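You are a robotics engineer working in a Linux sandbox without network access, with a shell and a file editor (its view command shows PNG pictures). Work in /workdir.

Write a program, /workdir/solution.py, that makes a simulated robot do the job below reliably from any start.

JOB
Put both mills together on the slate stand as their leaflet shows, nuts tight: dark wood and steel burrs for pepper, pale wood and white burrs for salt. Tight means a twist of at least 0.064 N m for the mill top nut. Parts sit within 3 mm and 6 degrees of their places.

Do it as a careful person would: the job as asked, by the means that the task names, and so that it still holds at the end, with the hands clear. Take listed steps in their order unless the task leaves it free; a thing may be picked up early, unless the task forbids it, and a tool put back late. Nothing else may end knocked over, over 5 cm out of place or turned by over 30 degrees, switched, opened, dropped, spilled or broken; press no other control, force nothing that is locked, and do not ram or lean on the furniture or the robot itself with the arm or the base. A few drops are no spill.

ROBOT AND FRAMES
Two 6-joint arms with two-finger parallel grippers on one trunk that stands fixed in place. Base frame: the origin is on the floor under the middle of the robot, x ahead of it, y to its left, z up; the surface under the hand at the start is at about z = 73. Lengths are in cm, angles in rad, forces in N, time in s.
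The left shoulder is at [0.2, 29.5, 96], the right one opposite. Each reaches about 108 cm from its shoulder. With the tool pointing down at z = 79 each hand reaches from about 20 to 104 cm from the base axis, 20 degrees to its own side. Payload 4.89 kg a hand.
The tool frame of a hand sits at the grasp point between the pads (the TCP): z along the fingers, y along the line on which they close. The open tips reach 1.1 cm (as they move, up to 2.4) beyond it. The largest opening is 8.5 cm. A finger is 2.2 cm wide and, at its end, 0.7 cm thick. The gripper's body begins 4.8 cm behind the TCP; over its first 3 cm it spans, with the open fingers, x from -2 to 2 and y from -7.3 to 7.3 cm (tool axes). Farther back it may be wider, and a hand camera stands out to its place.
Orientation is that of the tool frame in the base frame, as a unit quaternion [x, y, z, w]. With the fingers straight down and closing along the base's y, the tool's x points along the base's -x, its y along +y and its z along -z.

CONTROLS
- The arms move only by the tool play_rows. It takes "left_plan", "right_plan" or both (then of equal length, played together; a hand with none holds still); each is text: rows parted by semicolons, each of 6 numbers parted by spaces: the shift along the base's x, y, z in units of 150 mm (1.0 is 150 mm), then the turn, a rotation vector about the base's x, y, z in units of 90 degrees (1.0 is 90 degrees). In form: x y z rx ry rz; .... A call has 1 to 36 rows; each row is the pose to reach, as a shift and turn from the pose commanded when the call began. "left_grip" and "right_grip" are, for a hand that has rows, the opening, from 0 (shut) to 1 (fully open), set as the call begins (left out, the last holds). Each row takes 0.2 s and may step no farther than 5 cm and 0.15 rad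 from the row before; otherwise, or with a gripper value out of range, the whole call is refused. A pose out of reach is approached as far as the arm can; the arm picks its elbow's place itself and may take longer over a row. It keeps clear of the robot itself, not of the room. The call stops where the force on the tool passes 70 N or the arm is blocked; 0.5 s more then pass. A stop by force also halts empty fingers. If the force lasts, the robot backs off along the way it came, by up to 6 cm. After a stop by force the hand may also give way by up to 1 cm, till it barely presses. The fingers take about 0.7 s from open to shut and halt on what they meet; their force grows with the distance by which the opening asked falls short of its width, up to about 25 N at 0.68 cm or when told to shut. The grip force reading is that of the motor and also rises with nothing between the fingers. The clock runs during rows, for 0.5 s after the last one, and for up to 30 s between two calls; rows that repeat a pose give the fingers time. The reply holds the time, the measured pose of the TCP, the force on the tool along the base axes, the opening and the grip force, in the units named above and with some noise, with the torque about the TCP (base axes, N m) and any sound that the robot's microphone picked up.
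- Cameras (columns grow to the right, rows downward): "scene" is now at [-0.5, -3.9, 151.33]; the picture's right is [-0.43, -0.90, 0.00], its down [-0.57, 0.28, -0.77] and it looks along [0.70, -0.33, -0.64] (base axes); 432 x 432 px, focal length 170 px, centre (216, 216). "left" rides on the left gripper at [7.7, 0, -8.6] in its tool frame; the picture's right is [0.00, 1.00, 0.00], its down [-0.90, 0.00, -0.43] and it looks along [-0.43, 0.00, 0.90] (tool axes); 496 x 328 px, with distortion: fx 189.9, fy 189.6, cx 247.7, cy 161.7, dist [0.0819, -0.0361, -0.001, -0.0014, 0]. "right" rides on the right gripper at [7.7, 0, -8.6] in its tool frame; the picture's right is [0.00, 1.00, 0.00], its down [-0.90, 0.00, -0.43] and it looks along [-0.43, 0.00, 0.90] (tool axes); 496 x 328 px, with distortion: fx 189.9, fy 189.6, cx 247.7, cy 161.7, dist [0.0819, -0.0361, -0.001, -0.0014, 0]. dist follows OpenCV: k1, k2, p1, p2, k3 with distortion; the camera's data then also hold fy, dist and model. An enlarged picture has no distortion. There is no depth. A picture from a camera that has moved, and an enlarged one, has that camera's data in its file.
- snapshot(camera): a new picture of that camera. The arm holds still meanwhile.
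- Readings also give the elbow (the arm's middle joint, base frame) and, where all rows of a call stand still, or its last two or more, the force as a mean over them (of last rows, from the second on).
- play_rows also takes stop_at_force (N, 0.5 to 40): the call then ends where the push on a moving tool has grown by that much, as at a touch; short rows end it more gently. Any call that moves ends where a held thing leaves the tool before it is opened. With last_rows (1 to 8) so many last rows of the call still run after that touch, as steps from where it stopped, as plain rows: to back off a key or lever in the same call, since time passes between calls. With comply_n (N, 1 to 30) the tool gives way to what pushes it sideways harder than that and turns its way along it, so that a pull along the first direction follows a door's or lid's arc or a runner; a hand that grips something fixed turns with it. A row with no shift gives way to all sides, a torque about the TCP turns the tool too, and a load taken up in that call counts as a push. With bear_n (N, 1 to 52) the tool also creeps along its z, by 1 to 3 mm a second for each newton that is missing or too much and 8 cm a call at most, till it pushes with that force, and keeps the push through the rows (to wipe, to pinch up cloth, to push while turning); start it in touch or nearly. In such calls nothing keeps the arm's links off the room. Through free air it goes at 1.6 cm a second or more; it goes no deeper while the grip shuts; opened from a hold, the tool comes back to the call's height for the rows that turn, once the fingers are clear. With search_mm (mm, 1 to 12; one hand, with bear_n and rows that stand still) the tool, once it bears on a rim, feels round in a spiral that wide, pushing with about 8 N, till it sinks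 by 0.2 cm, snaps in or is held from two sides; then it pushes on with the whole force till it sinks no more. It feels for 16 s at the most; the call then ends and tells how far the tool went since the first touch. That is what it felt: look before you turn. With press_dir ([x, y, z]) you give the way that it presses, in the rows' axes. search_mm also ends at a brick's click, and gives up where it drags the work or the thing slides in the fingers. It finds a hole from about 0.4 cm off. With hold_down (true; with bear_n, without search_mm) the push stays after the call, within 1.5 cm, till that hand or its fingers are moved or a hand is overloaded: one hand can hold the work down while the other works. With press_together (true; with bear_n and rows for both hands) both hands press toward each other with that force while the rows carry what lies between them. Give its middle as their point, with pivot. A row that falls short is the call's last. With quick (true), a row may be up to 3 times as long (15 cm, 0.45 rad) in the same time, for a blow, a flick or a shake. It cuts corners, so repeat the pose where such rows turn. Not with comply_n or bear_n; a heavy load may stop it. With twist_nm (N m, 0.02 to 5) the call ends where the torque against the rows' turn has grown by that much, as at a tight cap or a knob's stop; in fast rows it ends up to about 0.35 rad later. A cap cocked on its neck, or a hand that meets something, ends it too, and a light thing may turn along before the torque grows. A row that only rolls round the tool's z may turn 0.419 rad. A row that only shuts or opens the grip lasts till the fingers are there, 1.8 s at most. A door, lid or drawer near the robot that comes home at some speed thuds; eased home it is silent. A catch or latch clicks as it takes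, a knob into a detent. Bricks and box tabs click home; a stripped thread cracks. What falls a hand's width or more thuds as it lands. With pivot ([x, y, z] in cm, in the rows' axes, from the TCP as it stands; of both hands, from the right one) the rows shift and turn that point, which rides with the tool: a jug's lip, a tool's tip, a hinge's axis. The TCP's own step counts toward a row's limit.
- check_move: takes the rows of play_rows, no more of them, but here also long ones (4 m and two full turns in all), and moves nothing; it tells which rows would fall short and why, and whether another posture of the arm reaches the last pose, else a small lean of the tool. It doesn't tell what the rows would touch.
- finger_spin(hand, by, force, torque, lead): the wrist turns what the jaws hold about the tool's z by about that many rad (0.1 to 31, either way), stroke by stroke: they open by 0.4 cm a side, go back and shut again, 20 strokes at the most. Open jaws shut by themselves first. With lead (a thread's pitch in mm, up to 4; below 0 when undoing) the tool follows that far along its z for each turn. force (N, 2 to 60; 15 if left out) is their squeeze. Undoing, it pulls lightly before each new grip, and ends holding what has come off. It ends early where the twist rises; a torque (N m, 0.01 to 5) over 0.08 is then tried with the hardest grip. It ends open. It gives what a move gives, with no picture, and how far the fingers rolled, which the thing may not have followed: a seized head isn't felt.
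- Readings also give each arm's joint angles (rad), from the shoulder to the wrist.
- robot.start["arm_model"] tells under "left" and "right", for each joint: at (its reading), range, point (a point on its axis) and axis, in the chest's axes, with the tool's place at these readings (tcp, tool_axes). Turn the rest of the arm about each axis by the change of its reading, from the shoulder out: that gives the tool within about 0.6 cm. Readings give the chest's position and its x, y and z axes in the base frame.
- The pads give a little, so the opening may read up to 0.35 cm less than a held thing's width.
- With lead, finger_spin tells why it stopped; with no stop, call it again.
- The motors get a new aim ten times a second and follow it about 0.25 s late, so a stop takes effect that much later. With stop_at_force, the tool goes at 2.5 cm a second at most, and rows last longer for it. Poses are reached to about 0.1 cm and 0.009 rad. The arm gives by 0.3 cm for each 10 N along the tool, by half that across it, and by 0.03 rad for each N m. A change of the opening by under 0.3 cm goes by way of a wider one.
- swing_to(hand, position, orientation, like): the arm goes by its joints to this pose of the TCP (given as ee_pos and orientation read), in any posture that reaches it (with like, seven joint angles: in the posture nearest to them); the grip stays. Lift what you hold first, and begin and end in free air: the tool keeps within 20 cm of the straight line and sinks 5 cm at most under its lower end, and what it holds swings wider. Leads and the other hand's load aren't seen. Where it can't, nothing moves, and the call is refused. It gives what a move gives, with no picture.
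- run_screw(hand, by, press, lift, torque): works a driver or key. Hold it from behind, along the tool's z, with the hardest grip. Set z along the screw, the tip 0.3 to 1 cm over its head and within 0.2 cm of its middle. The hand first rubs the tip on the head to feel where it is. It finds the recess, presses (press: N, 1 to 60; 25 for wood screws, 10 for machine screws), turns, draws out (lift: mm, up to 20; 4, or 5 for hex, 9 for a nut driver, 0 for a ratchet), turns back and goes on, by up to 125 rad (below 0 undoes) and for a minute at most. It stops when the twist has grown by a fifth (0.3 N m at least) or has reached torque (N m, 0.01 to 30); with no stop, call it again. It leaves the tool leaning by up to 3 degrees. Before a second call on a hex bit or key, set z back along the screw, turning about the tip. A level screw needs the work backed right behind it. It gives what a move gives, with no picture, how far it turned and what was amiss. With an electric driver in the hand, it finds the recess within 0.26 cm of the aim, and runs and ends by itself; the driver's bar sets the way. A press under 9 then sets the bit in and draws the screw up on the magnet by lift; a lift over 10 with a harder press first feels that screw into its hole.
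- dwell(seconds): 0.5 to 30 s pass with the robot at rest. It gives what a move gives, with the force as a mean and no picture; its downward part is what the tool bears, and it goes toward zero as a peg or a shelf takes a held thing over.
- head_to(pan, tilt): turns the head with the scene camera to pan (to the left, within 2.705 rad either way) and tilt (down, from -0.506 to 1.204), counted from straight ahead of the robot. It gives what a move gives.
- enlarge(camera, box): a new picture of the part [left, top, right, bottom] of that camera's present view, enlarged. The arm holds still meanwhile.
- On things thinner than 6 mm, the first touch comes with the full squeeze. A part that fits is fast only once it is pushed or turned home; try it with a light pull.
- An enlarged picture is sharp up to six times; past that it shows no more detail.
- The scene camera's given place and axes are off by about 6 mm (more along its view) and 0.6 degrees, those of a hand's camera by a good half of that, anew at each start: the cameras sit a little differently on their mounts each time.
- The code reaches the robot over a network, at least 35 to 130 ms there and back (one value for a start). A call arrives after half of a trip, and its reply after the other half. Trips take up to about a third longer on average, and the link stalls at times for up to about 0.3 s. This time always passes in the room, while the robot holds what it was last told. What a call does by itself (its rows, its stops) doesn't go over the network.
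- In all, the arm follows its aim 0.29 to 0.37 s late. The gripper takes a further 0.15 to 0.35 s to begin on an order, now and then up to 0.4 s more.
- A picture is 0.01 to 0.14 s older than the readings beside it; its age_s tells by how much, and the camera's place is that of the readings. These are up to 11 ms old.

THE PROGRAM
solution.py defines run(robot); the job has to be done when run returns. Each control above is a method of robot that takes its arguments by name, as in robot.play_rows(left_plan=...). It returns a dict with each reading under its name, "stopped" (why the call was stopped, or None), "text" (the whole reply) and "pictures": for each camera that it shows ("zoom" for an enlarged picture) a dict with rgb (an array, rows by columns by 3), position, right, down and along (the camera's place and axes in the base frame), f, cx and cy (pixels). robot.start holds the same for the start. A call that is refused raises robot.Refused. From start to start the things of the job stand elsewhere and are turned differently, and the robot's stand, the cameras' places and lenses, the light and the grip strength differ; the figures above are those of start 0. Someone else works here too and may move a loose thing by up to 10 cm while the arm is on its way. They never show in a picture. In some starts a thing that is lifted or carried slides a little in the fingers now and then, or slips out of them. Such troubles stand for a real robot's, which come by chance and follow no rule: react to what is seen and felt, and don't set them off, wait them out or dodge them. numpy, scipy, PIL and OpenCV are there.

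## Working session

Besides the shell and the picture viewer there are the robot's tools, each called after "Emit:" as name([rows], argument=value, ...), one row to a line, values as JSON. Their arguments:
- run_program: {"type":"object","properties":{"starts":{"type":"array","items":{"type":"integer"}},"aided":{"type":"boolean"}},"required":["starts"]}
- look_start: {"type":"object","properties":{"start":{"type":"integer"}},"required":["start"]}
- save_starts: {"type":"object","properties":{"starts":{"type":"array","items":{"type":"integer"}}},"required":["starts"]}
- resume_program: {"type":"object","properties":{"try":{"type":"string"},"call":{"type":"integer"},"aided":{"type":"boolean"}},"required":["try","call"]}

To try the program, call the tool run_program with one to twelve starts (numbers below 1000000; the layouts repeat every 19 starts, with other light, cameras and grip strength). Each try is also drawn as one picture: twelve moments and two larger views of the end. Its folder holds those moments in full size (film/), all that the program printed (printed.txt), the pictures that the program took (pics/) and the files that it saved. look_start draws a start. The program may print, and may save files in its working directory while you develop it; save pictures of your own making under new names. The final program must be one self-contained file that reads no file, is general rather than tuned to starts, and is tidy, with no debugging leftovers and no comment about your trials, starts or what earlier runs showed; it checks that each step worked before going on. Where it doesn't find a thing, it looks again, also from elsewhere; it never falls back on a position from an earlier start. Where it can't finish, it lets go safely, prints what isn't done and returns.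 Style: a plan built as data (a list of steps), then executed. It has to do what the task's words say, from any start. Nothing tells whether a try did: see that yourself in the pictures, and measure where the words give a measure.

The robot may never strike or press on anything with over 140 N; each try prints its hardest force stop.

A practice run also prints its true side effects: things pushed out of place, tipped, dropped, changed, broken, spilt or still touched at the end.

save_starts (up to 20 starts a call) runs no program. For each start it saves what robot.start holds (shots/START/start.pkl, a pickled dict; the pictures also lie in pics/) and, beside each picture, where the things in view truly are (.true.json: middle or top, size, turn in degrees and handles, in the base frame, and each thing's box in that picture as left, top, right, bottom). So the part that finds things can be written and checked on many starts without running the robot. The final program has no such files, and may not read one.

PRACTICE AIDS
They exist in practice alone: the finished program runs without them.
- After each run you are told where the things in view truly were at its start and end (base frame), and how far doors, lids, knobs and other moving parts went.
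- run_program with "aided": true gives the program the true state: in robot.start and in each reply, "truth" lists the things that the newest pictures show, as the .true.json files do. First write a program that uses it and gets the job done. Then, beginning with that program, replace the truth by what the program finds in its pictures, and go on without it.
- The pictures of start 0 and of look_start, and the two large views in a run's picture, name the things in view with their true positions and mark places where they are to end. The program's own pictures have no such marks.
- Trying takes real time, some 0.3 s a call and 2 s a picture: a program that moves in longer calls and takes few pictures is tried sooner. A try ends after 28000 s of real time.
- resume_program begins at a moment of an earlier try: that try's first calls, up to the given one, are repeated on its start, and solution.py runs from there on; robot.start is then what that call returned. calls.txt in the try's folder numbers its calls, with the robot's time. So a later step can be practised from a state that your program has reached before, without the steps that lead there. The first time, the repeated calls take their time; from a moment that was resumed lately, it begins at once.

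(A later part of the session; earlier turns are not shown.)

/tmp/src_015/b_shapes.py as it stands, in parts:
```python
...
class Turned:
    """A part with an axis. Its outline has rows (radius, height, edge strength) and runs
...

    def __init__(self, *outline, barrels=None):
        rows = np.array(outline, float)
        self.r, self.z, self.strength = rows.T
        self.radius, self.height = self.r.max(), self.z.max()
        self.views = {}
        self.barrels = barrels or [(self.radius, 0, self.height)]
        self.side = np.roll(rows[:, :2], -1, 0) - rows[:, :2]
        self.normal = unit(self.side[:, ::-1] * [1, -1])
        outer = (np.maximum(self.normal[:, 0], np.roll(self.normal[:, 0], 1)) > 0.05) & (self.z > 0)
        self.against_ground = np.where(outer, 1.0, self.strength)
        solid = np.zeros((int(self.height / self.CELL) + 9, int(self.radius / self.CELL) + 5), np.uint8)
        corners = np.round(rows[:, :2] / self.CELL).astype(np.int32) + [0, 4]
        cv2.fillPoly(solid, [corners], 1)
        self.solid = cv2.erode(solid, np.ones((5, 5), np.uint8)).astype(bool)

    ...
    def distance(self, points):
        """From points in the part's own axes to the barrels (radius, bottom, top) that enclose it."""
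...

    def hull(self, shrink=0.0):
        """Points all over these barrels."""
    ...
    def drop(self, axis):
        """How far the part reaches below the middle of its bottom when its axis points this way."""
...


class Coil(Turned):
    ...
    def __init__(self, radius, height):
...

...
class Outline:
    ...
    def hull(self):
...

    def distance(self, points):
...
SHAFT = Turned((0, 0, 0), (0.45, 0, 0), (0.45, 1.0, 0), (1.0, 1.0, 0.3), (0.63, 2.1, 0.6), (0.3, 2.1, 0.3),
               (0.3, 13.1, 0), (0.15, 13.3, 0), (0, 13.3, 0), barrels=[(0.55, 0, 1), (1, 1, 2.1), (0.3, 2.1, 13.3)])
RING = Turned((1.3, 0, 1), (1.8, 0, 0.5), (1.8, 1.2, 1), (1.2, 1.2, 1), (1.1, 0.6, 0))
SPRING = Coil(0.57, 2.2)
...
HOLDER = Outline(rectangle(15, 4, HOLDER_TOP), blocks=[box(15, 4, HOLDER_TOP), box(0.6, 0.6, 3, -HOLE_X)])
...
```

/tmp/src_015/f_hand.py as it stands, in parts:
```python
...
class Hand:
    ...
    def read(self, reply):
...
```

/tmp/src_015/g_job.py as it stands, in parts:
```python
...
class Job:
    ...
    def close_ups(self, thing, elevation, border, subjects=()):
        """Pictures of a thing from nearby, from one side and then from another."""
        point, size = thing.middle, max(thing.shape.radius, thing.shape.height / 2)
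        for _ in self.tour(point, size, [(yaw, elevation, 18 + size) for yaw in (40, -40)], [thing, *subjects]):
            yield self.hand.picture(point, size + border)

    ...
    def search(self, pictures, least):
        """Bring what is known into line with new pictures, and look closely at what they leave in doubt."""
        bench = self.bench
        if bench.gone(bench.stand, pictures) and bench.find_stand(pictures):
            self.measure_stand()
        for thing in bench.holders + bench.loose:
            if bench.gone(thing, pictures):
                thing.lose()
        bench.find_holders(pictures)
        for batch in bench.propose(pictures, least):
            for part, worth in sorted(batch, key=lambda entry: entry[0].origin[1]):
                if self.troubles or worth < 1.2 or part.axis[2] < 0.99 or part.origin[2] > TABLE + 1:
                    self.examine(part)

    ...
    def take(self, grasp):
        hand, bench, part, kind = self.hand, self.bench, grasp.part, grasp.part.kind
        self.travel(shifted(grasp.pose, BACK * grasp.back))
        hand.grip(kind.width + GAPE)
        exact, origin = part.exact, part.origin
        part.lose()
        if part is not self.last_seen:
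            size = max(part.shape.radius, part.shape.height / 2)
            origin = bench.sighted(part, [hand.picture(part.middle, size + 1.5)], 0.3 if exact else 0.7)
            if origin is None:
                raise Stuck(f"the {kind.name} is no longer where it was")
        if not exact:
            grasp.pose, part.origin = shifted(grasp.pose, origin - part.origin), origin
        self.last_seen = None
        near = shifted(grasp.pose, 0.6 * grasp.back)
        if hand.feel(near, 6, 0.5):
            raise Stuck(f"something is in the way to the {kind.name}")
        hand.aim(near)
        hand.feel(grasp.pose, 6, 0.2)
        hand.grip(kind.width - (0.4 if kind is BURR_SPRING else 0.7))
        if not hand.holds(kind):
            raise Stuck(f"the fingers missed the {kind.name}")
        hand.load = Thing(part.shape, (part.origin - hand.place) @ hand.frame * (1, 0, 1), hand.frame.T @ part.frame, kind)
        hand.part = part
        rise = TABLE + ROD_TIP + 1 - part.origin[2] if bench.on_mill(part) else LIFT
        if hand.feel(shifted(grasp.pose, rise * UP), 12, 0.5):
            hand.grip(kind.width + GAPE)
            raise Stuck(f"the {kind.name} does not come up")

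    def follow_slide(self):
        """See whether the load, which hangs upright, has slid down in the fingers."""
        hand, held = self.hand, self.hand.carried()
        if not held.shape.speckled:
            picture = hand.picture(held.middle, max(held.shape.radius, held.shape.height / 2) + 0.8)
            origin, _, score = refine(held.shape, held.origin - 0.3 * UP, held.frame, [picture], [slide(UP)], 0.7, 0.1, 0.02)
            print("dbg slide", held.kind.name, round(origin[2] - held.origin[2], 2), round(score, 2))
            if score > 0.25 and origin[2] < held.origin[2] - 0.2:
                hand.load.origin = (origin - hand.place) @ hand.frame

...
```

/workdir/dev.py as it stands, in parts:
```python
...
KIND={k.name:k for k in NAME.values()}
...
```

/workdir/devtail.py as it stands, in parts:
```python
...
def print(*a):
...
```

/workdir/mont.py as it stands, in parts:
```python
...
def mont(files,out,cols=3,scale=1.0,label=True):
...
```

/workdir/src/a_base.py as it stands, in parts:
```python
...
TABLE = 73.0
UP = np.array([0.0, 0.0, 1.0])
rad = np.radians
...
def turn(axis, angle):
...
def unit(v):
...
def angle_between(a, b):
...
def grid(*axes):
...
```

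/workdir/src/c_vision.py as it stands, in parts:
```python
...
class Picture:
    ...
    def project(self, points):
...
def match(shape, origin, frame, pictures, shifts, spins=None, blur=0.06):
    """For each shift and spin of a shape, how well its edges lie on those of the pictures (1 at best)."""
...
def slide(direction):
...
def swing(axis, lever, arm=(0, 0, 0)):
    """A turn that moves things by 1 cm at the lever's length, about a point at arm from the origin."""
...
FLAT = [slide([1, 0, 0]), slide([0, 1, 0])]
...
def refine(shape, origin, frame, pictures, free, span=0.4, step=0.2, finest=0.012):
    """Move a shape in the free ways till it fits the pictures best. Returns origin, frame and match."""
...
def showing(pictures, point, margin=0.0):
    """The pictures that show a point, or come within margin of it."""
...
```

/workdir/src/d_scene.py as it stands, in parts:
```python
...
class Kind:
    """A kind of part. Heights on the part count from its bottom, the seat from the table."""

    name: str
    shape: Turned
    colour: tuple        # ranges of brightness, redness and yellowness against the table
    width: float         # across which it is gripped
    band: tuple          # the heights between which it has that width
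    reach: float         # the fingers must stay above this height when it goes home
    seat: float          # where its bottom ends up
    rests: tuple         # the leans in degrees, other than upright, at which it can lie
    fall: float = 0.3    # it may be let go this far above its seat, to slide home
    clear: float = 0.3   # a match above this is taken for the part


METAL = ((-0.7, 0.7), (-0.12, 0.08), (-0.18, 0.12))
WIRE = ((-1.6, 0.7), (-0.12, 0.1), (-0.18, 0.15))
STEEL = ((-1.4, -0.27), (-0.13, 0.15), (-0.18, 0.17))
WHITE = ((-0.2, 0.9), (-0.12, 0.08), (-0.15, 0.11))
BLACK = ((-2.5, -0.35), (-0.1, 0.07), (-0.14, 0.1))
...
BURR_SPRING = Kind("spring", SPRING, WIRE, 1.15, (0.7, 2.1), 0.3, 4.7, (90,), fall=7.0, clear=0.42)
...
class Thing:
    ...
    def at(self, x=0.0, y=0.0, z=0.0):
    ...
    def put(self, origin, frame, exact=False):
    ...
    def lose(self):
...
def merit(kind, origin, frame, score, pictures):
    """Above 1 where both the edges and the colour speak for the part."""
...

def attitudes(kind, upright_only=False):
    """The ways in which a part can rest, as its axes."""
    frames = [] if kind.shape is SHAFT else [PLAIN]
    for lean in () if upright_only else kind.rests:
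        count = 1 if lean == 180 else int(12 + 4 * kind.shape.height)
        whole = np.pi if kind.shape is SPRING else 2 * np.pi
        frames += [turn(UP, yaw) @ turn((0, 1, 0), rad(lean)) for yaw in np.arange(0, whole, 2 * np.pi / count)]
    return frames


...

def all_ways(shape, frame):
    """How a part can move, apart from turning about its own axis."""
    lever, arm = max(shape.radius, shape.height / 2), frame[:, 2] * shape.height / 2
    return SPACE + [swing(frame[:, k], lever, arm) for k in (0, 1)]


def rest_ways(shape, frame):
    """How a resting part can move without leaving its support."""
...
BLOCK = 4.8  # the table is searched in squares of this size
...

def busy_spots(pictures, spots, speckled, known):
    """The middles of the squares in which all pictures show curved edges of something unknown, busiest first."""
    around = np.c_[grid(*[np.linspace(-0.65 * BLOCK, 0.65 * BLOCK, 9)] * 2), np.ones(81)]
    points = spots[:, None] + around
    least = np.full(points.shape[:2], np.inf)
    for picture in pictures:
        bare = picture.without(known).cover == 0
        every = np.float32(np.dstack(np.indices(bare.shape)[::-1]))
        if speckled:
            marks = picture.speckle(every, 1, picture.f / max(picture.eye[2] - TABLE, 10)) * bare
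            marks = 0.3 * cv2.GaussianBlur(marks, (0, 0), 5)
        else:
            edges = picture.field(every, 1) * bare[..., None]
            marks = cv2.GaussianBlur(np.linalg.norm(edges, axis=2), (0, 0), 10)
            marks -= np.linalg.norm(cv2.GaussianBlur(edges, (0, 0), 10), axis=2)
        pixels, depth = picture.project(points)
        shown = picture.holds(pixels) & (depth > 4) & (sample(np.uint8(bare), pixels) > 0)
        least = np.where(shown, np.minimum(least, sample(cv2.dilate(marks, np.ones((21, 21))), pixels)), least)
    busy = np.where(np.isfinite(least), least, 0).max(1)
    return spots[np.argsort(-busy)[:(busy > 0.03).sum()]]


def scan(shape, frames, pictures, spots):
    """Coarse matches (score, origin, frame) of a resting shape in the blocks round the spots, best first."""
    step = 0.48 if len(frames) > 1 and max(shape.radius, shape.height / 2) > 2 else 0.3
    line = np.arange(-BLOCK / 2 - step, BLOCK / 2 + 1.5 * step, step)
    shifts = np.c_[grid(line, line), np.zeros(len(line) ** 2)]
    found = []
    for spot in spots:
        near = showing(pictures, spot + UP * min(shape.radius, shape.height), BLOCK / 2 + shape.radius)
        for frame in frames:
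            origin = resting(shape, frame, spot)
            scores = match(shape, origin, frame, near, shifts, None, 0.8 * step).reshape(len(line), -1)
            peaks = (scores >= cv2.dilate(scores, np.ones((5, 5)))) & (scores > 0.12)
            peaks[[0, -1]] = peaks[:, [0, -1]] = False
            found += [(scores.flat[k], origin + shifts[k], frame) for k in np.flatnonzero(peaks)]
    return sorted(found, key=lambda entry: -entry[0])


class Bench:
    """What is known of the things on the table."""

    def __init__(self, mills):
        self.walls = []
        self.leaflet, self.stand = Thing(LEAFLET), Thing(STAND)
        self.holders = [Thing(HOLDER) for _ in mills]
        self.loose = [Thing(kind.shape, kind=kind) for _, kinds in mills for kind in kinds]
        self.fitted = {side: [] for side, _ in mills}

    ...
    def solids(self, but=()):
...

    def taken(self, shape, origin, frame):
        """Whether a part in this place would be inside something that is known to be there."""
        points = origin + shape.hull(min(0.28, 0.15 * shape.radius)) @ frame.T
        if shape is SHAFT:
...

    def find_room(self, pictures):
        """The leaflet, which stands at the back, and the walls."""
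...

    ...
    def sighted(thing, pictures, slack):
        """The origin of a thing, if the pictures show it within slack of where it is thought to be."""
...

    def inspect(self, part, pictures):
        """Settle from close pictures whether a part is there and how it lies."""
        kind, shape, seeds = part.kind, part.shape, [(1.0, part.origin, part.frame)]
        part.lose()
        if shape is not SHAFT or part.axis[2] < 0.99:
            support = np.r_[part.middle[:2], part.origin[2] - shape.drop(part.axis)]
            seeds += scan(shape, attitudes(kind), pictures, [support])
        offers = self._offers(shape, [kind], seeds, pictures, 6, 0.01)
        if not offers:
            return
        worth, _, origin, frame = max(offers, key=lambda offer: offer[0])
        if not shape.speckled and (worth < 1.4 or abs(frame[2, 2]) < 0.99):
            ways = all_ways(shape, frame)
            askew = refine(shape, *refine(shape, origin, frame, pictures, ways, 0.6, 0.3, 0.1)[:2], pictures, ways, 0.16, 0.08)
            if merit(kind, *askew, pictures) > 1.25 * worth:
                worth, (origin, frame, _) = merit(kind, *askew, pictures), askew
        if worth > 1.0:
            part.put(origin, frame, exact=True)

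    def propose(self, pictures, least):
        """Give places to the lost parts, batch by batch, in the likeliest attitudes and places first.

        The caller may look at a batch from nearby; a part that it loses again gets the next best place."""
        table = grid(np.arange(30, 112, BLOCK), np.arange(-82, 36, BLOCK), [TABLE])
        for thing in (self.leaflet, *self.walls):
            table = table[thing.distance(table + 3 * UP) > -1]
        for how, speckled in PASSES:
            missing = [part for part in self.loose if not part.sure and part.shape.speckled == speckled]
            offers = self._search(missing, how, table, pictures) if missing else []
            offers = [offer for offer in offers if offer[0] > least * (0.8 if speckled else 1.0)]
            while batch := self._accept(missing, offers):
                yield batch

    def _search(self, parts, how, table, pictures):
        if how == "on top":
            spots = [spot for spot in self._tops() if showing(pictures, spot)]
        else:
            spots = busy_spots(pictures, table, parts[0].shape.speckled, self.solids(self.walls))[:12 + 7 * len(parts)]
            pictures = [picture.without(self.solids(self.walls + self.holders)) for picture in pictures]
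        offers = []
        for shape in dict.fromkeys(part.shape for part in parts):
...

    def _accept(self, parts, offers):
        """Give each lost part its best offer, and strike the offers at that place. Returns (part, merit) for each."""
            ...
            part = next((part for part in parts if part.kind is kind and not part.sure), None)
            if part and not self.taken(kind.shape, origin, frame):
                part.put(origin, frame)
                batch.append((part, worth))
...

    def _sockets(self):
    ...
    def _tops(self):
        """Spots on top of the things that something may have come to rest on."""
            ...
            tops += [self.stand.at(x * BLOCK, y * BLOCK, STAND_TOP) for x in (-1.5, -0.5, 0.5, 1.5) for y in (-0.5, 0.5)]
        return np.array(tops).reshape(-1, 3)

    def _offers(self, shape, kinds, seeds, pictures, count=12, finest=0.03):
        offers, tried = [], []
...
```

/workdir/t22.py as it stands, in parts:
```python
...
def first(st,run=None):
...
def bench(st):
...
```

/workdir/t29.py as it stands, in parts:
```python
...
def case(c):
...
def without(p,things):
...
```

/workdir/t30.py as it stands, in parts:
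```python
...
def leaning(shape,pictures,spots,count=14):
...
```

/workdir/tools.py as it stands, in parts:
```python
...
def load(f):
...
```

```bash
cat /tmp/o1 /tmp/o2
```

```text
0 foot ring 39 55 [9] 150s | m1.64 s0.49 (0.32#4) d0.1 lean41 low-0.1 tk0 | m1.24 s0.37 (0.27#13) d0.2 lean47 low0.0 tk0
4 white burr  85 45 [2] 66s | m2.68 s0.54 (0.27#11) d0.1 lean85 low0.7 tk1 | m0.76 s0.15 (0.27#12) d21.9 lean53 low0.4 tk0
5 steel burr  83 47 [12] 65s | m2.18 s0.54 (0.25#8) d0.2 lean82 low1.1 tk0 | None
11 steel burr  79 47 [9, 11] 61s | m1.21 s0.38 (0.23#11) d0.2 lean79 low0.1 tk0 | m0.47 s0.15 (0.22#13) d5.2 lean81 low0.3 tk0
13 white burr  102 44 [4] 64s | None | m1.96 s0.39 (0.38#5) d1.6 lean76 low0.6 tk0
14 steel burr  93 47 [13, 14] 58s | m1.76 s0.38 (0.27#3) d0.3 lean94 low-0.3 tk0 | m1.52 s0.30 (0.28#1) d1.6 lean105 low-2.2 tk0
18 white burr  80 52 [12] 61s | m2.01 s0.40 (0.28#9) d0.1 lean79 low-0.0 tk0 | m1.20 s0.24 (0.26#12) d32.9 lean116 low-1.7 tk0
28 foot ring 24 42 [14] 144s | None | m0.40 s0.12 (0.22#13) d3.0 lean114 low0.1 tk0
29 steel burr  82 46 [12] 67s | m1.77 s0.36 (0.24#5) d0.2 lean82 low0.0 tk1 | m1.09 s0.22 (0.32#1) d17.3 lean55 low2.0 tk0
30 white burr  78 48 [10] 63s | m2.35 s0.47 (0.28#4) d0.1 lean78 low0.1 tk0 | m1.51 s0.30 (0.27#6) d30.0 lean118 low-1.1 tk0
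34 white burr  93 50 [2] 61s | m1.69 s0.34 (0.24#8) d0.2 lean95 low-0.2 tk0 | m1.43 s0.29 (0.24#11) d30.6 lean117 low-2.6 tk0
35 white burr  69 47 [3] 62s | m2.12 s0.42 (0.27#7) d0.2 lean70 low0.3 tk1 | m0.94 s0.19 (0.25#12) d2.8 lean81 low1.6 tk0
36 steel burr  93 51 [0, 4] 58s | m1.20 s0.32 (0.20#9) d0.2 lean95 low-0.1 tk0 | m0.51 s0.15 (0.19#13) d30.4 lean124 low-3.6 tk0
42 steel burr  93 49 [14] 61s | None | m0.03 s0.18 (0.24#3) d25.9 lean131 low-6.3 tk0
```

```bash
cd /workdir && kill -- -$(cat /tmp/bash_jobs.1000/c46e25d28184/pid) 2>/dev/null; export OMP_NUM_THREADS=1 && python - <<'E'
p='/workdir/src/b_shapes.py'; s=open(p).read()
s=s.replace('''    def __init__(self, *outline, barrels=None):
''','''    def __init__(self, *outline, barrels=None, hub=None):
''')
s=s.replace('''        self.views = {}
        self.barrels''','''        self.hub = hub or self.height / 2  # the height at which it is easiest to spot
        self.lever = max(self.radius, self.height / 2)
        self.views = {}
        self.barrels''')
s=s.replace('''(0, 13.3, 0), barrels=[(0.55, 0, 1), (1, 1, 2.1), (0.3, 2.1, 13.3)])''','''(0, 13.3, 0),
               barrels=[(0.55, 0, 1), (1, 1, 2.1), (0.3, 2.1, 13.3)], hub=1.5)''')
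open(p,'w').write(s)
E
cat > t33.py <<'E'
from t29 import *
TP=pickle.load(open('truepose.pkl','rb'))
def resting(shape, frame, spot):
    axis = frame[:, 2]
    return np.r_[spot[:2] - axis[:2] * shape.hub, spot[2] + shape.drop(axis)]
import dev; dev.resting=resting
def askew(shape, origin, frame, pictures):
    origin, frame, _ = refine(shape, origin, frame, pictures, all_ways(shape, frame), 0.4, 0.2, 0.09)
    return refine(shape, origin, frame, pictures, all_ways(shape, frame), 0.08, 0.08,0.03)
def rods(pictures,spots,count=10):
    out=[]; frames=[turn(UP,y)@turn((0,1,0),rad(85)) for y in np.linspace(0,2*np.pi,90,endpoint=False)]
    for n,picture in enumerate(pictures):
        tried=[]
        for s,origin,frame in scan(SHAFT,frames,[picture],[np.r_[s[:2],TABLE+1.6] for s in spots if showing([picture],s,3)]):
            if any(np.linalg.norm(origin-o)<0.8 and angle_between(frame[:,2],f[:,2])<0.15 for o,f in tried): continue
            tried.append((origin,frame)); ends=[frame[:,2]*h for h in (1.5,13.3)]
            normal=unit(np.cross(origin-picture.eye,frame[:,2]))
            ways=[np.r_[np.cross(ends[1],normal),normal]/11.8, swing(normal,11.8,ends[0])]
            ray=unit(origin+ends[0]-picture.eye); ways[0][:3]+=frame[:,2]*(ray@frame[:,2])/(ray@unit(ways[0][:3]))
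            o,f,sc=refine(SHAFT,origin,frame,pictures,ways,(1.8,3.6),0.3,0.1)
            out.append((sc,o,f,s,f'{n}.{len(tried)}'))
            if len(tried)==count: break
    return sorted(out,key=lambda e:-e[0])
def directions(shape):
    return [turn(UP,y)@turn((0,1,0),rad(l)) for l in np.linspace(0,180,int(4+2.8*shape.lever)) for y in np.linspace(0,2*np.pi,int(1+(12+4*shape.lever)*abs(np.sin(rad(l)))),endpoint=False)]
table=grid(np.arange(30,112,BLOCK),np.arange(-82,36,BLOCK),[TABLE])
if __name__=='__main__':
  for i,c in enumerate(C):
    k=KIND[c['kind']]
    if sys.argv[1:] and str(i) not in sys.argv[1:] or i==47: continue
    if sys.argv[1:] or i in TP:
        B,part,ps=case(c); t=time.time()
        tb=table[B.leaflet.distance(table+3*UP)>-1]
        qs=[p.without([B.leaflet],B.solids(B.walls+[B.leaflet])) for p in ps]
        spots=busy_spots(ps,tb,False,B.solids(B.walls)); sh=k.shape
        mid=TP[i][0]+TP[i][1][:,2]*sh.hub; rank=[n for n,s in enumerate(spots) if np.abs(s-mid)[:2].max()<BLOCK/2+0.1]
        spots=list(spots[:19])+[s for s in B._tops() if showing(ps,s)]
        seeds=rods(qs,spots) if sh is SHAFT else [(*e,e[0],'') for e in scan(sh,directions(sh),qs,spots)]
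        tried=[];res=[]
        for _,o,f,s,n in seeds:
            if any(np.linalg.norm(o-a)<0.5 and angle_between(f[:,2],b[:,2])*sh.lever<0.7 for a,b in tried): continue
            tried.append((o,f)); o,f,sc=askew(k.shape,o,f,qs); res.append((sc,o,f,s,f'{n}#{len(tried)}'))
            if len(tried)==12: break
        good=None; bad=None
        for sc,o,f,s,n in sorted(res,key=lambda e:-merit(k,e[1],e[2],e[0],qs)):
            th=Thing(k.shape,o,f); d=np.linalg.norm(th.middle-c['truth']['centre']); lean=np.degrees(np.arccos(f[2,2])); low=o[2]-k.shape.drop(f[:,2])-TABLE
            pts=o+sh.hull(min(0.28,0.15*sh.radius))@f.T; deep=min(t.distance(pts).min() for t in B.solids())
            e=f"m{merit(k,o,f,sc,qs):.2f} s{sc:.2f} ({s:.2f} {n}) d{d:.1f} lean{lean:.0f} low{low:.1f} deep{deep:.2f}"
            if d<0.7 and abs(lean-c['truth']['tilt'])<8: good=good or e
            elif deep>-0.5 and low>-0.5: bad=bad or e
        print(i,c['kind'][:11],c['truth']['tilt'],len(spots),rank,f"{time.time()-t:.0f}s",'|',good,'|',bad,flush=True)
E
(timeout 500 python t33.py 0 4 5 11 13 14 18 24 27 > /tmp/o1 2>&1 &  timeout 500 python t33.py 28 29 30 34 35 36 42 48 50 > /tmp/o2 2>&1; wait); cat /tmp/o1 /tmp/o2
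```

```text
0 foot ring 39 34 [5] 38s | m1.64 s0.49 (0.29 #8) d0.1 lean40 low0.0 deep0.24 | m1.42 s0.45 (0.28 #11) d15.9 lean106 low1.7 deep0.53
4 white burr  85 35 [2] 30s | m2.69 s0.54 (0.24 0.4#3) d0.1 lean85 low0.7 deep-0.04 | None
5 steel burr  83 35 [7] 24s | m2.24 s0.53 (0.40 2.4#2) d0.3 lean83 low1.2 deep0.06 | m2.54 s0.51 (0.50 0.1#4) d0.8 lean82 low0.9 deep-0.36
11 steel burr  79 34 [1] 25s | m1.45 s0.29 (0.35 2.2#12) d0.4 lean85 low0.7 deep0.17 | m1.49 s0.30 (0.35 2.1#7) d0.6 lean92 low1.0 deep-0.06
13 white burr  102 34 [4] 30s | m2.19 s0.44 (0.25 1.5#1) d0.2 lean102 low0.6 deep0.15 | m1.53 s0.33 (0.24 1.6#9) d1.0 lean77 low0.9 deep0.59
14 steel burr  93 36 [0] 29s | m1.80 s0.38 (0.36 0.4#4) d0.3 lean93 low-0.3 deep0.63 | m1.66 s0.33 (0.35 0.6#3) d1.0 lean92 low-0.1 deep1.22
18 white burr  80 31 [4] 26s | m2.02 s0.40 (0.27 0.2#1) d0.1 lean80 low-0.0 deep0.17 | m1.06 s0.24 (0.29 2.4#2) d1.2 lean83 low0.5 deep-0.15
24 white burr  101 35 [52] 27s | m2.49 s0.50 (0.46 2.1#1) d0.2 lean100 low0.3 deep0.02 | m1.57 s0.39 (0.36 2.7#9) d0.4 lean88 low0.7 deep0.28
27 foot ring 126 32 [16] 31s | m1.64 s0.49 (0.38 #3) d0.1 lean124 low-0.0 deep-0.00 | m1.26 s0.38 (0.39 #1) d0.1 lean56 low-0.0 deep0.04
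28 foot ring 24 34 [3] 42s | m1.94 s0.58 (0.46 #1) d0.0 lean22 low0.0 deep0.42 | m1.61 s0.48 (0.43 #12) d0.3 lean14 low0.0 deep0.07
29 steel burr  82 34 [6, 23] 26s | m1.69 s0.36 (0.28 0.3#5) d0.1 lean83 low0.1 deep-0.33 | m1.52 s0.30 (0.32 1.1#1) d0.3 lean97 low0.8 deep-0.48
30 white burr  78 33 [8] 24s | m2.33 s0.47 (0.33 0.1#1) d0.1 lean78 low0.1 deep0.22 | None
34 white burr  93 31 [0] 22s | m1.70 s0.34 (0.30 1.4#2) d0.2 lean95 low-0.3 deep0.32 | m0.49 s0.30 (0.27 0.5#3) d11.1 lean90 low0.3 deep-0.28
35 white burr  69 36 [0] 31s | None | m1.91 s0.38 (0.24 2.5#5) d30.6 lean79 low-0.4 deep-0.02
36 steel burr  93 34 [1, 3] 33s | m1.17 s0.32 (0.37 0.2#7) d0.1 lean94 low-0.1 deep0.49 | m1.63 s0.33 (0.35 0.3#6) d1.6 lean94 low1.0 deep-0.16
42 steel burr  93 32 [5] 30s | m1.60 s0.32 (0.45 0.2#5) d0.6 lean90 low-0.9 deep2.73 | None
48 foot ring 44 32 [23] 34s | None | m0.79 s0.24 (0.26 #1) d0.8 lean171 low1.9 deep-0.21
50 steel burr  93 32 [10] 23s | None | m1.69 s0.34 (0.34 1.7#5) d7.7 lean89 low-0.3 deep-0.42
```

```bash
cd /workdir && export OMP_NUM_THREADS=1 && python - <<'E'
s=open('t33.py').read()
s=s.replace('''def askew(shape, origin, frame, pictures):
    origin, frame, _ = refine(shape, origin, frame, pictures, all_ways(shape, frame), 0.4, 0.2, 0.09)
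    return refine(shape, origin, frame, pictures, all_ways(shape, frame), 0.08, 0.08,0.03)
''','''def all_ways(shape, frame):
    return [slide(a) for a in frame.T] + [swing(frame[:, k], max(shape.radius,shape.height-shape.hub), frame[:, 2]*shape.hub) for k in (0, 1)]
def askew(shape, origin, frame, pictures):
    for step in (0.3,0.15,0.08):
        origin, frame, score = refine(shape, origin, frame, pictures, all_ways(shape, frame), 2*step, step, 0.4*step)
    return origin,frame,score
''')
s=s.replace("qs=[p.without([B.leaflet],B.solids(B.walls+[B.leaflet])) for p in ps]","qs=[p.without([],B.solids(B.walls)) for p in ps]")
s=s.replace("spots=list(spots[:19])+[s for s in B._tops() if showing(ps,s)]","spots=[s for s in list(spots[:30])+list(B._tops()) if len(showing(ps,s))>1]")
s=s.replace("            e=f\"m{","            if sh is SHAFT: v=o+f[:,2]*9.3-TP[i][0]; al=v@TP[i][1][:,2]; d=np.linalg.norm(v-al*TP[i][1][:,2])+max(abs(al-9.3)-1.6,0)+0.1*(f[:,2]@TP[i][1][:,2]<0.98)*10\n            e=f\"m{")
s=s.replace("if d<0.7 and abs(lean-c['truth']['tilt'])<8","if d<0.5 and abs(lean-c['truth']['tilt'])<10")
open('t33.py','w').write(s)
E
(timeout 560 python t33.py 0 4 5 11 13 14 18 24 27 > /tmp/o1 2>&1 &  timeout 560 python t33.py 28 29 30 34 35 36 42 48 50 > /tmp/o2 2>&1; wait); cat /tmp/o1 /tmp/o2
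```

```text
0 foot ring 39 33 [5] 42s | m1.64 s0.49 (0.28 #12) d0.1 lean40 low0.0 deep0.40 | m1.18 s0.35 (0.28 #10) d0.1 lean142 low0.2 deep0.36
4 white burr  85 33 [2] 35s | m2.47 s0.49 (0.31 0.1#1) d0.0 lean85 low0.7 deep-0.06 | m1.09 s0.26 (0.31 1.6#12) d2.2 lean100 low0.2 deep-0.37
5 steel burr  83 36 [7] 38s | m2.50 s0.50 (0.50 0.1#4) d0.0 lean82 low0.9 deep-0.37 | m2.42 s0.48 (0.48 1.2#1) d2.4 lean97 low2.0 deep0.07
11 steel burr  79 31 [1] 33s | m1.16 s0.37 (0.33 0.4#1) d0.2 lean80 low0.1 deep0.28 | m1.11 s0.30 (0.35 2.2#2) d3.8 lean94 low1.1 deep0.03
13 white burr  102 39 [4] 37s | m2.20 s0.44 (0.25 1.5#2) d0.1 lean103 low0.5 deep0.19 | m1.30 s0.29 (0.24 1.6#10) d3.9 lean75 low-0.4 deep-0.24
14 steel burr  93 30 [0] 31s | m1.80 s0.38 (0.44 1.2#11) d0.1 lean94 low-0.3 deep0.65 | m1.57 s0.31 (0.40 2.5#12) d4.5 lean91 low-0.3 deep1.26
18 white burr  80 33 [4] 34s | m1.93 s0.39 (0.24 0.7#1) d0.0 lean80 low-0.0 deep0.16 | m1.16 s0.24 (0.31 2.4#11) d6.0 lean82 low0.0 deep-0.35
24 white burr  101 31 [52] 33s | m2.42 s0.48 (0.48 1.2#3) d0.0 lean100 low0.3 deep0.02 | None
27 foot ring 126 33 [16] 42s | m1.65 s0.50 (0.37 #5) d0.1 lean123 low-0.0 deep-0.05 | m1.26 s0.38 (0.39 #1) d0.1 lean57 low-0.1 deep0.02
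28 foot ring 24 33 [3] 44s | m1.96 s0.59 (0.45 #7) d0.0 lean23 low0.0 deep0.45 | m1.57 s0.47 (0.43 #10) d0.6 lean153 low0.5 deep0.15
29 steel burr  82 31 [6, 23] 34s | m1.66 s0.36 (0.28 0.3#7) d0.0 lean83 low0.1 deep-0.31 | m1.39 s0.28 (0.33 1.1#1) d5.8 lean107 low-0.3 deep-0.26
30 white burr  78 33 [8] 34s | m2.20 s0.44 (0.29 0.3#2) d0.0 lean79 low0.1 deep0.21 | m0.99 s0.24 (0.32 1.5#12) d1.3 lean102 low1.2 deep0.28
34 white burr  93 29 [0] 30s | m1.71 s0.34 (0.26 0.7#10) d0.0 lean95 low-0.3 deep0.30 | m0.54 s0.27 (0.25 0.9#11) d14.8 lean85 low-0.2 deep-0.45
35 white burr  69 37 [0] 37s | m2.16 s0.43 (0.32 0.6#2) d0.1 lean69 low0.2 deep-0.15 | None
36 steel burr  93 39 [1, 3] 37s | m1.44 s0.29 (0.35 0.3#10) d0.0 lean95 low0.0 deep0.34 | None
42 steel burr  93 38 [5] 39s | None | m1.19 s0.24 (0.40 0.5#12) d29.4 lean90 low0.3 deep-0.33
48 foot ring 44 33 [23] 45s | m1.54 s0.46 (0.33 #2) d0.1 lean46 low-0.1 deep0.40 | m1.28 s0.38 (0.31 #6) d0.0 lean136 low0.0 deep0.46
50 steel burr  93 31 [10] 30s | None | m1.25 s0.36 (0.24 0.10#10) d2.6 lean86 low0.7 deep-0.49
```

```bash
cd /workdir && export OMP_NUM_THREADS=1 && python - <<'E'
p='/workdir/src/d_scene.py'; s=open(p).read()
def between(a,b): return s[s.index(a):s.index(b)]
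s=s.replace(between('def attitudes(kind','def busy_spots'),'''def attitudes(shape, leans):
    """The axes of a shape that leans by each of these degrees, to all sides."""
    frames = []
    for lean in rad(leans):
        count = max(int((12 + 8 * max(shape.height / 2, shape.radius * abs(np.cos(lean)))) * np.sin(lean)), 1)
        yaws = np.arange(0, np.pi if shape is SPRING else 2 * np.pi, 2 * np.pi / count)
        frames += [turn(UP, yaw) @ turn((0, 1, 0), lean) for yaw in yaws]
    return frames


def at_rest(kind, frame):
    """Whether a part with these axes stands or lies flat, rather than leaning on something."""
    return np.abs(rad([0, *kind.rests]) - angle_between(frame[:, 2], UP)).min() < 0.002


def resting(shape, frame, spot):
    """The origin of a part that rests with its hub over a spot."""
    axis = frame[:, 2]
    return np.r_[spot[:2] - axis[:2] * shape.hub, spot[2] + shape.drop(axis)]


def all_ways(shape, frame):
    """How a part can move, apart from turning about its own axis."""
    lever, arm = max(shape.radius, shape.height - shape.hub), frame[:, 2] * shape.hub
    return [slide(axis) for axis in frame.T] + [swing(frame[:, k], lever, arm) for k in (0, 1)]


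def rest_ways(shape, frame):
    """How a resting part can move without leaving its support."""
    if abs(frame[2, 2]) > 0.99:
        return FLAT
    return FLAT + [swing(UP, shape.size, frame[:, 2] * shape.height / 2)]


def settle(shape, origin, frame, pictures, leaning, finest=0.03):
    """The best fit near to a coarse one. Its match counts a little more if upright, and less if leaning."""
    near = showing(pictures, origin + frame[:, 2] * shape.height / 2, shape.radius)
    if not leaning:
        origin, frame, score = refine(shape, origin, frame, near, rest_ways(shape, frame), 0.3, 0.15, finest)
        return origin, frame, score * (1.08 if frame[2, 2] > 0.99 else 1.0), near
    for step in (0.3, 0.15, 0.08):
        origin, frame, score = refine(shape, origin, frame, near, all_ways(shape, frame), 2 * step, step, 0.4 * step)
    return origin, frame, 0.85 * score, near


BLOCK = 4.8  # the table is searched in squares of this size
PASSES = [("upright", False), ("lying", False), ("lying", True), ("on top", False), ("on top", True), ("leaning", False)]


''')
s=s.replace('''    step = 0.48 if len(frames) > 1 and max(shape.radius, shape.height / 2) > 2 else 0.3''','''    step = 0.48 if len(frames) > 1 and shape.size > 2 else 0.3''')
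s=s.replace('''class Bench:
''','''def distinct(shape, seeds):
    """The seeds without those that are much like a better one."""
    kept = []
    for score, origin, frame in seeds:
        if all(np.linalg.norm(origin - o) > 0.7 or angle_between(frame[:, 2], f[:, 2]) * shape.size > 1 for o, f in kept):
            kept.append((origin, frame))
            yield score, origin, frame


def scan_leaning(shape, pictures, spots):
    """Coarse matches of a shape in any attitude, best first.

    A shaft is sought in one picture at a time; then each end goes along its line of sight till the others agree."""
    if shape is not SHAFT:
        return scan(shape, attitudes(shape, np.arange(15, 170, 17)), pictures, spots)
    found, frames = [], attitudes(shape, [85])
    for picture in pictures:
        shown = [np.r_[spot[:2], TABLE + 1.6] for spot in spots if showing([picture], spot)]
        for _, origin, frame in itertools.islice(distinct(shape, scan(shape, frames, [picture], shown)), 12):
            axis, sight, length = frame[:, 2], unit(origin - picture.eye), shape.height - shape.hub
            normal = unit(np.cross(sight, axis))
            along = slide(axis) * (sight @ axis) / (sight @ np.cross(axis, normal))
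            ways = [swing(normal, length, axis * shape.height) + along, swing(normal, length, axis * shape.hub)]
            near = showing(pictures, origin, 2)
            origin, frame, score = refine(shape, origin, frame, near, ways, (1.8, 3.6), 0.3, 0.1)
            found.append((score, origin, frame))
    return sorted(found, key=lambda entry: -entry[0])


class Bench:
''')
s=s.replace(between('    def taken(self','    def find_room'),'''    def taken(self, shape, origin, frame, slack=0.0):
        """Whether a part in this place would be inside the table or something that is known to be there."""
        points = origin + shape.hull(min(0.28, 0.15 * shape.radius)) @ frame.T
        if shape is SHAFT:
            points = points[(points - origin) @ frame[:, 2] > 1.2]
        return origin[2] - shape.drop(frame[:, 2]) < TABLE - 0.6 or any(
            thing.distance(points).min() < -max(slack, 0.35 * (thing.shape is HOLDER)) for thing in self.solids())

''')
s=s.replace(between('    def inspect(self','    def _accept'),'''    def inspect(self, part, pictures):
        """Settle from close pictures whether a part is there and how it lies."""
        kind, shape, seeds = part.kind, part.shape, [(1.0, part.origin, part.frame)]
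        part.lose()
        if not shape.speckled:
            pictures = [picture.without([], self.solids(self.walls)) for picture in pictures]
        if shape is not SHAFT or part.axis[2] < 0.99:
            low = part.origin[2] - shape.drop(part.axis)
            support = np.r_[part.at(z=shape.hub)[:2], low if low > TABLE + 0.6 else TABLE]
            seeds += scan(shape, attitudes(shape, kind.leans), pictures, [support])
        offers = self._offers([kind], seeds, pictures, 6, 0.01)
        if not offers:
            return
        worth, _, origin, frame = offers[0]
        if not shape.speckled and (worth < 1.4 or abs(frame[2, 2]) < 0.99):
            askew = settle(shape, origin, frame, pictures, True)
            if merit(kind, *askew) > 1.06 * worth and not self.taken(shape, *askew[:2], 0.5):
                worth, origin, frame = merit(kind, *askew), *askew[:2]
        if worth > 1.0:
            part.put(origin, frame, exact=True)

    def propose(self, pictures, least, thorough):
        """Give places to the lost parts, batch by batch, in the likeliest attitudes and places first;
        if thorough, only once all have been compared.

        The caller may look at a batch from nearby; a part that it loses again gets the next best place."""
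        table = grid(np.arange(30, 112, BLOCK), np.arange(-82, 36, BLOCK), [TABLE])
        for thing in (self.leaflet, *self.walls):
            table = table[thing.distance(table + 3 * UP) > -1]
        for passes in [PASSES] if thorough else [[one] for one in PASSES]:
            missing, offers = [part for part in self.loose if not part.sure], []
            for how, speckled in passes:
                parts = [part for part in missing if part.shape.speckled == speckled]
                offers += self._search(parts, how, table, pictures) if parts else []
            offers = [offer for offer in offers if offer[0] > least * (0.8 if offer[1] is BURR_SPRING else 1.0)]
            offers.sort(key=lambda offer: -offer[0])
            while batch := self._accept(missing, offers):
                yield batch

    def _search(self, parts, how, table, pictures):
        speckled, known = parts[0].shape.speckled, self.solids(self.walls)
        spots = [] if how == "on top" else list(busy_spots(pictures, table, speckled, known))
        if how in ("upright", "lying"):
            spots = spots[:12 + 7 * len(parts)]
            pictures = [picture.without(self.solids(self.walls + self.holders)) for picture in pictures]
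        else:
            spots = [spot for spot in spots[:30] + self._tops() if len(showing(pictures, spot)) > 1]
            pictures = [picture.without([], [] if speckled else known) for picture in pictures]
        offers = []
        for shape in dict.fromkeys(part.shape for part in parts):
            kinds = list(dict.fromkeys(part.kind for part in parts if part.shape is shape))
            if how == "leaning":
                seeds = scan_leaning(shape, pictures, spots)
            else:
                leans = [lean for lean in kinds[0].leans if how != "upright" or lean == 0]
                seeds = self._sockets() if shape is SHAFT else []
                seeds += scan(shape, attitudes(shape, leans), pictures, spots)
            offers += self._offers(kinds, seeds, pictures, 20 if how == "leaning" else 12)
        return offers

''')
s=s.replace('''            if part and not self.taken(kind.shape, origin, frame):
''','''            if part and not self.taken(kind.shape, origin, frame, 0.0 if at_rest(kind, frame) else 0.5):
''')
s=s.replace("        return np.array(tops).reshape(-1, 3)\n","        return tops\n")
s=s[:s.index('    def _offers(self')]+'''    def _offers(self, kinds, seeds, pictures, count, finest=0.03):
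        """(merit, kind, origin, frame) for the best seeds of kinds that have one shape, best first."""
        shape, offers = kinds[0].shape, []
        seeds = (seed for seed in seeds if not self.taken(shape, *seed[1:], 0.0 if at_rest(kinds[0], seed[2]) else 0.9))
        for _, origin, frame in itertools.islice(distinct(shape, seeds), count):
            fit = settle(shape, origin, frame, pictures, not at_rest(kinds[0], frame), finest)
            offers += [(merit(kind, *fit), kind, *fit[:2]) for kind in kinds]
        return sorted(offers, key=lambda offer: -offer[0])
'''
s=s.replace('''    clear: float = 0.3   # a match above this is taken for the part
''','''    clear: float = 0.3   # a match above this is taken for the part

    @property
    def leans(self):
        """All leans at which it stays on level ground."""
        return self.rests if self.shape is SHAFT else (0, *self.rests)
''')
open(p,'w').write(s)
p='/workdir/src/b_shapes.py'; s=open(p).read()
s=s.replace("self.lever = max(","self.size = max(")
open(p,'w').write(s)
p='/workdir/src/g_job.py'; s=open(p).read()
s=s.replace("point, size = thing.middle, max(thing.shape.radius, thing.shape.height / 2)","point, size = thing.middle, thing.shape.size")
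s=s.replace("bench.propose(pictures, least):","bench.propose(pictures, least, self.troubles > 0):")
s=s.replace('''            size = max(part.shape.radius, part.shape.height / 2)
            origin = bench.sighted(part, [hand.picture(part.middle, size + 1.5)], 0.3 if exact else 0.7)
''','''            origin = bench.sighted(part, [hand.picture(part.middle, part.shape.size + 1.5)], 0.3 if exact else 0.7)
''')
s=s.replace("max(held.shape.radius, held.shape.height / 2) + 0.8","held.shape.size + 0.8")
open(p,'w').write(s)
E
cat > t34.py <<'E'
# propose(thorough) on the drop cases
from t29 import *
TP=pickle.load(open('truepose.pkl','rb'))
sel=sys.argv[1:]
for i,c in enumerate(C):
    k=KIND[c['kind']]
    if i==47 or not (str(i) in sel or ('odd' in sel and i in TP or 'rest' in sel and i not in TP) and f'h{i%2}' in sel): continue
    B,part,ps=case(c); t=time.time(); out=[]
    for batch in B.propose(ps,0.8,True):
        d=np.linalg.norm(part.middle-c['truth']['centre']); lean=np.degrees(np.arccos(part.axis[2].clip(-1,1)))
        if k.shape is SHAFT: v=part.at(z=9.3)-TP[i][0]; al=v@TP[i][1][:,2]; d=np.linalg.norm(v-al*TP[i][1][:,2])+max(abs(al-9.3)-1.6,0)+(part.axis@TP[i][1][:,2]<0.98)
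        out.append(f"{'OK ' if d<0.5 and abs(lean-c['truth']['tilt'])<10 else ''}m{batch[0][1]:.2f} d{d:.1f} lean{lean:.0f} low{part.origin[2]-k.shape.drop(part.axis)-TABLE:.1f}"); part.lose()
        if len(out)==3: break
    print(i,c['kind'][:11],c['truth']['tilt'],f"{time.time()-t:.0f}s",' | '.join(out),flush=True)
E
(timeout 570 python t34.py odd h0 > /tmp/o1 2>&1 &  timeout 570 python t34.py odd h1 > /tmp/o2 2>&1; wait); cat /tmp/o1 /tmp/o2 | sort -n
```

```text
0 foot ring 39 56s OK m1.39 d0.1 lean40 low-0.0
4 white burr  85 49s OK m2.10 d0.0 lean85 low0.7 | m2.08 d49.1 lean93 low0.0 | m1.20 d51.7 lean93 low0.0
5 steel burr  83 46s m2.09 d2.3 lean93 low2.4 | OK m1.90 d0.0 lean83 low1.1 | m1.31 d15.6 lean93 low0.0
11 steel burr  79 48s m1.14 d3.9 lean86 low0.1 | m1.07 d6.5 lean93 low1.6
13 white burr  102 50s OK m1.86 d0.1 lean102 low0.5 | m1.12 d16.3 lean93 low0.0 | m1.10 d19.4 lean93 low0.0
14 steel burr  93 48s OK m1.62 d0.1 lean93 low0.0 | OK m1.04 d0.4 lean93 low0.0
18 white burr  80 48s OK m1.65 d0.0 lean79 low-0.1 | m1.42 d38.6 lean105 low-0.2 | m1.41 d7.3 lean93 low0.0
24 white burr  101 48s OK m2.06 d0.0 lean100 low0.3 | m1.86 d2.1 lean91 low0.9 | m1.40 d10.1 lean93 low0.0
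27 foot ring 126 59s OK m1.39 d0.2 lean123 low-0.1
28 foot ring 24 59s OK m1.66 d0.0 lean23 low0.0 | m1.30 d23.2 lean90 low0.0 | m1.12 d21.4 lean90 low0.0
29 steel burr  82 48s m1.17 d5.3 lean104 low-0.1 | m1.01 d2.2 lean82 low-0.3 | m0.94 d34.0 lean93 low0.0
30 white burr  78 52s OK m1.87 d0.0 lean79 low0.1 | m1.31 d0.6 lean82 low0.1 | m1.06 d7.0 lean93 low0.0
34 white burr  93 44s OK m1.72 d0.2 lean93 low0.0
35 white burr  69 49s OK m1.81 d0.1 lean69 low0.2 | m1.18 d45.1 lean93 low0.0 | m1.05 d38.3 lean93 low0.0
36 steel burr  93 51s m1.71 d0.6 lean93 low0.0 | m0.95 d2.4 lean93 low-0.5
42 steel burr  93 48s OK m1.64 d0.1 lean93 low0.0 | m1.08 d25.5 lean89 low1.0 | m1.00 d29.2 lean90 low0.4
48 foot ring 44 60s OK m1.30 d0.1 lean46 low-0.1
```

```bash
cd /workdir && export OMP_NUM_THREADS=1 && cat > t35.py <<'E'
from t29 import *
TP=pickle.load(open('truepose.pkl','rb'))
CONE=Turned((0, 0, 0), (0.45, 0, 0), (0.45, 1.0, 0), (1.0, 1.0, 0.3), (0.63, 2.1, 0.6), (0, 2.1, 0))
ims=[]
for i,c in enumerate(C):
    k=KIND[c['kind']]
    if k.shape is not SHAFT: continue
    B,part,ps=case(c); qs=[p.without([],B.solids(B.walls)) for p in ps]; o,f=TP[i]; out=[]
    for sh in (SHAFT,CONE):
        al=np.arange(-7,7.01,0.1); g=f@turn((1,0,0),np.pi)
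        a=match(sh,o,f,qs,al[:,None]*f[:,2],None,0.1); b=match(sh,o+13.3*f[:,2],g,qs,al[:,None]*f[:,2],None,0.1)
        out.append(f"true {a[np.abs(al)<0.35].max():.2f} shifted {a[np.abs(al)>0.8].max():.2f} flipped {b.max():.2f}")
    print(i,c['kind'][:6],' || '.join(out))
    if i in (5,11,29,36):
        for p in ps:
            u=p.project(o+f[:,2]*3)[0].astype(int); im=cv2.copyMakeBorder(p.rgb[:,:,::-1],60,60,60,60,0)[u[1]:u[1]+120,u[0]:u[0]+120]; ims.append(cv2.resize(im,None,fx=2.5,fy=2.5,interpolation=cv2.INTER_CUBIC))
mont(ims,'/tmp/a.png',6,1)
E
python t35.py
```

```text
4 white  true 0.50 shifted 0.42 flipped 0.40 || true 0.37 shifted 0.11 flipped 0.05
5 steel  true 0.57 shifted 0.52 flipped 0.50 || true 0.10 shifted 0.06 flipped 0.02
11 steel  true 0.34 shifted 0.29 flipped 0.30 || true 0.15 shifted 0.03 flipped 0.04
13 white  true 0.46 shifted 0.31 flipped 0.36 || true 0.46 shifted 0.12 flipped 0.07
14 steel  true 0.41 shifted 0.36 flipped 0.39 || true 0.13 shifted 0.03 flipped 0.03
18 white  true 0.39 shifted 0.27 flipped 0.32 || true 0.36 shifted 0.08 flipped 0.04
24 white  true 0.50 shifted 0.40 flipped 0.51 || true 0.39 shifted 0.07 flipped 0.02
29 steel  true 0.39 shifted 0.32 flipped 0.34 || true 0.19 shifted 0.04 flipped 0.04
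30 white  true 0.46 shifted 0.36 flipped 0.38 || true 0.37 shifted 0.08 flipped 0.09
34 white  true 0.37 shifted 0.24 flipped 0.24 || true 0.37 shifted 0.09 flipped 0.03
35 white  true 0.40 shifted 0.29 flipped 0.31 || true 0.33 shifted 0.09 flipped 0.04
36 steel  true 0.33 shifted 0.30 flipped 0.26 || true 0.21 shifted 0.10 flipped 0.03
42 steel  true 0.36 shifted 0.29 flipped 0.28 || true 0.23 shifted 0.06 flipped 0.05
50 steel  true 0.39 shifted 0.34 flipped 0.37 || true 0.18 shifted 0.10 flipped 0.05
```

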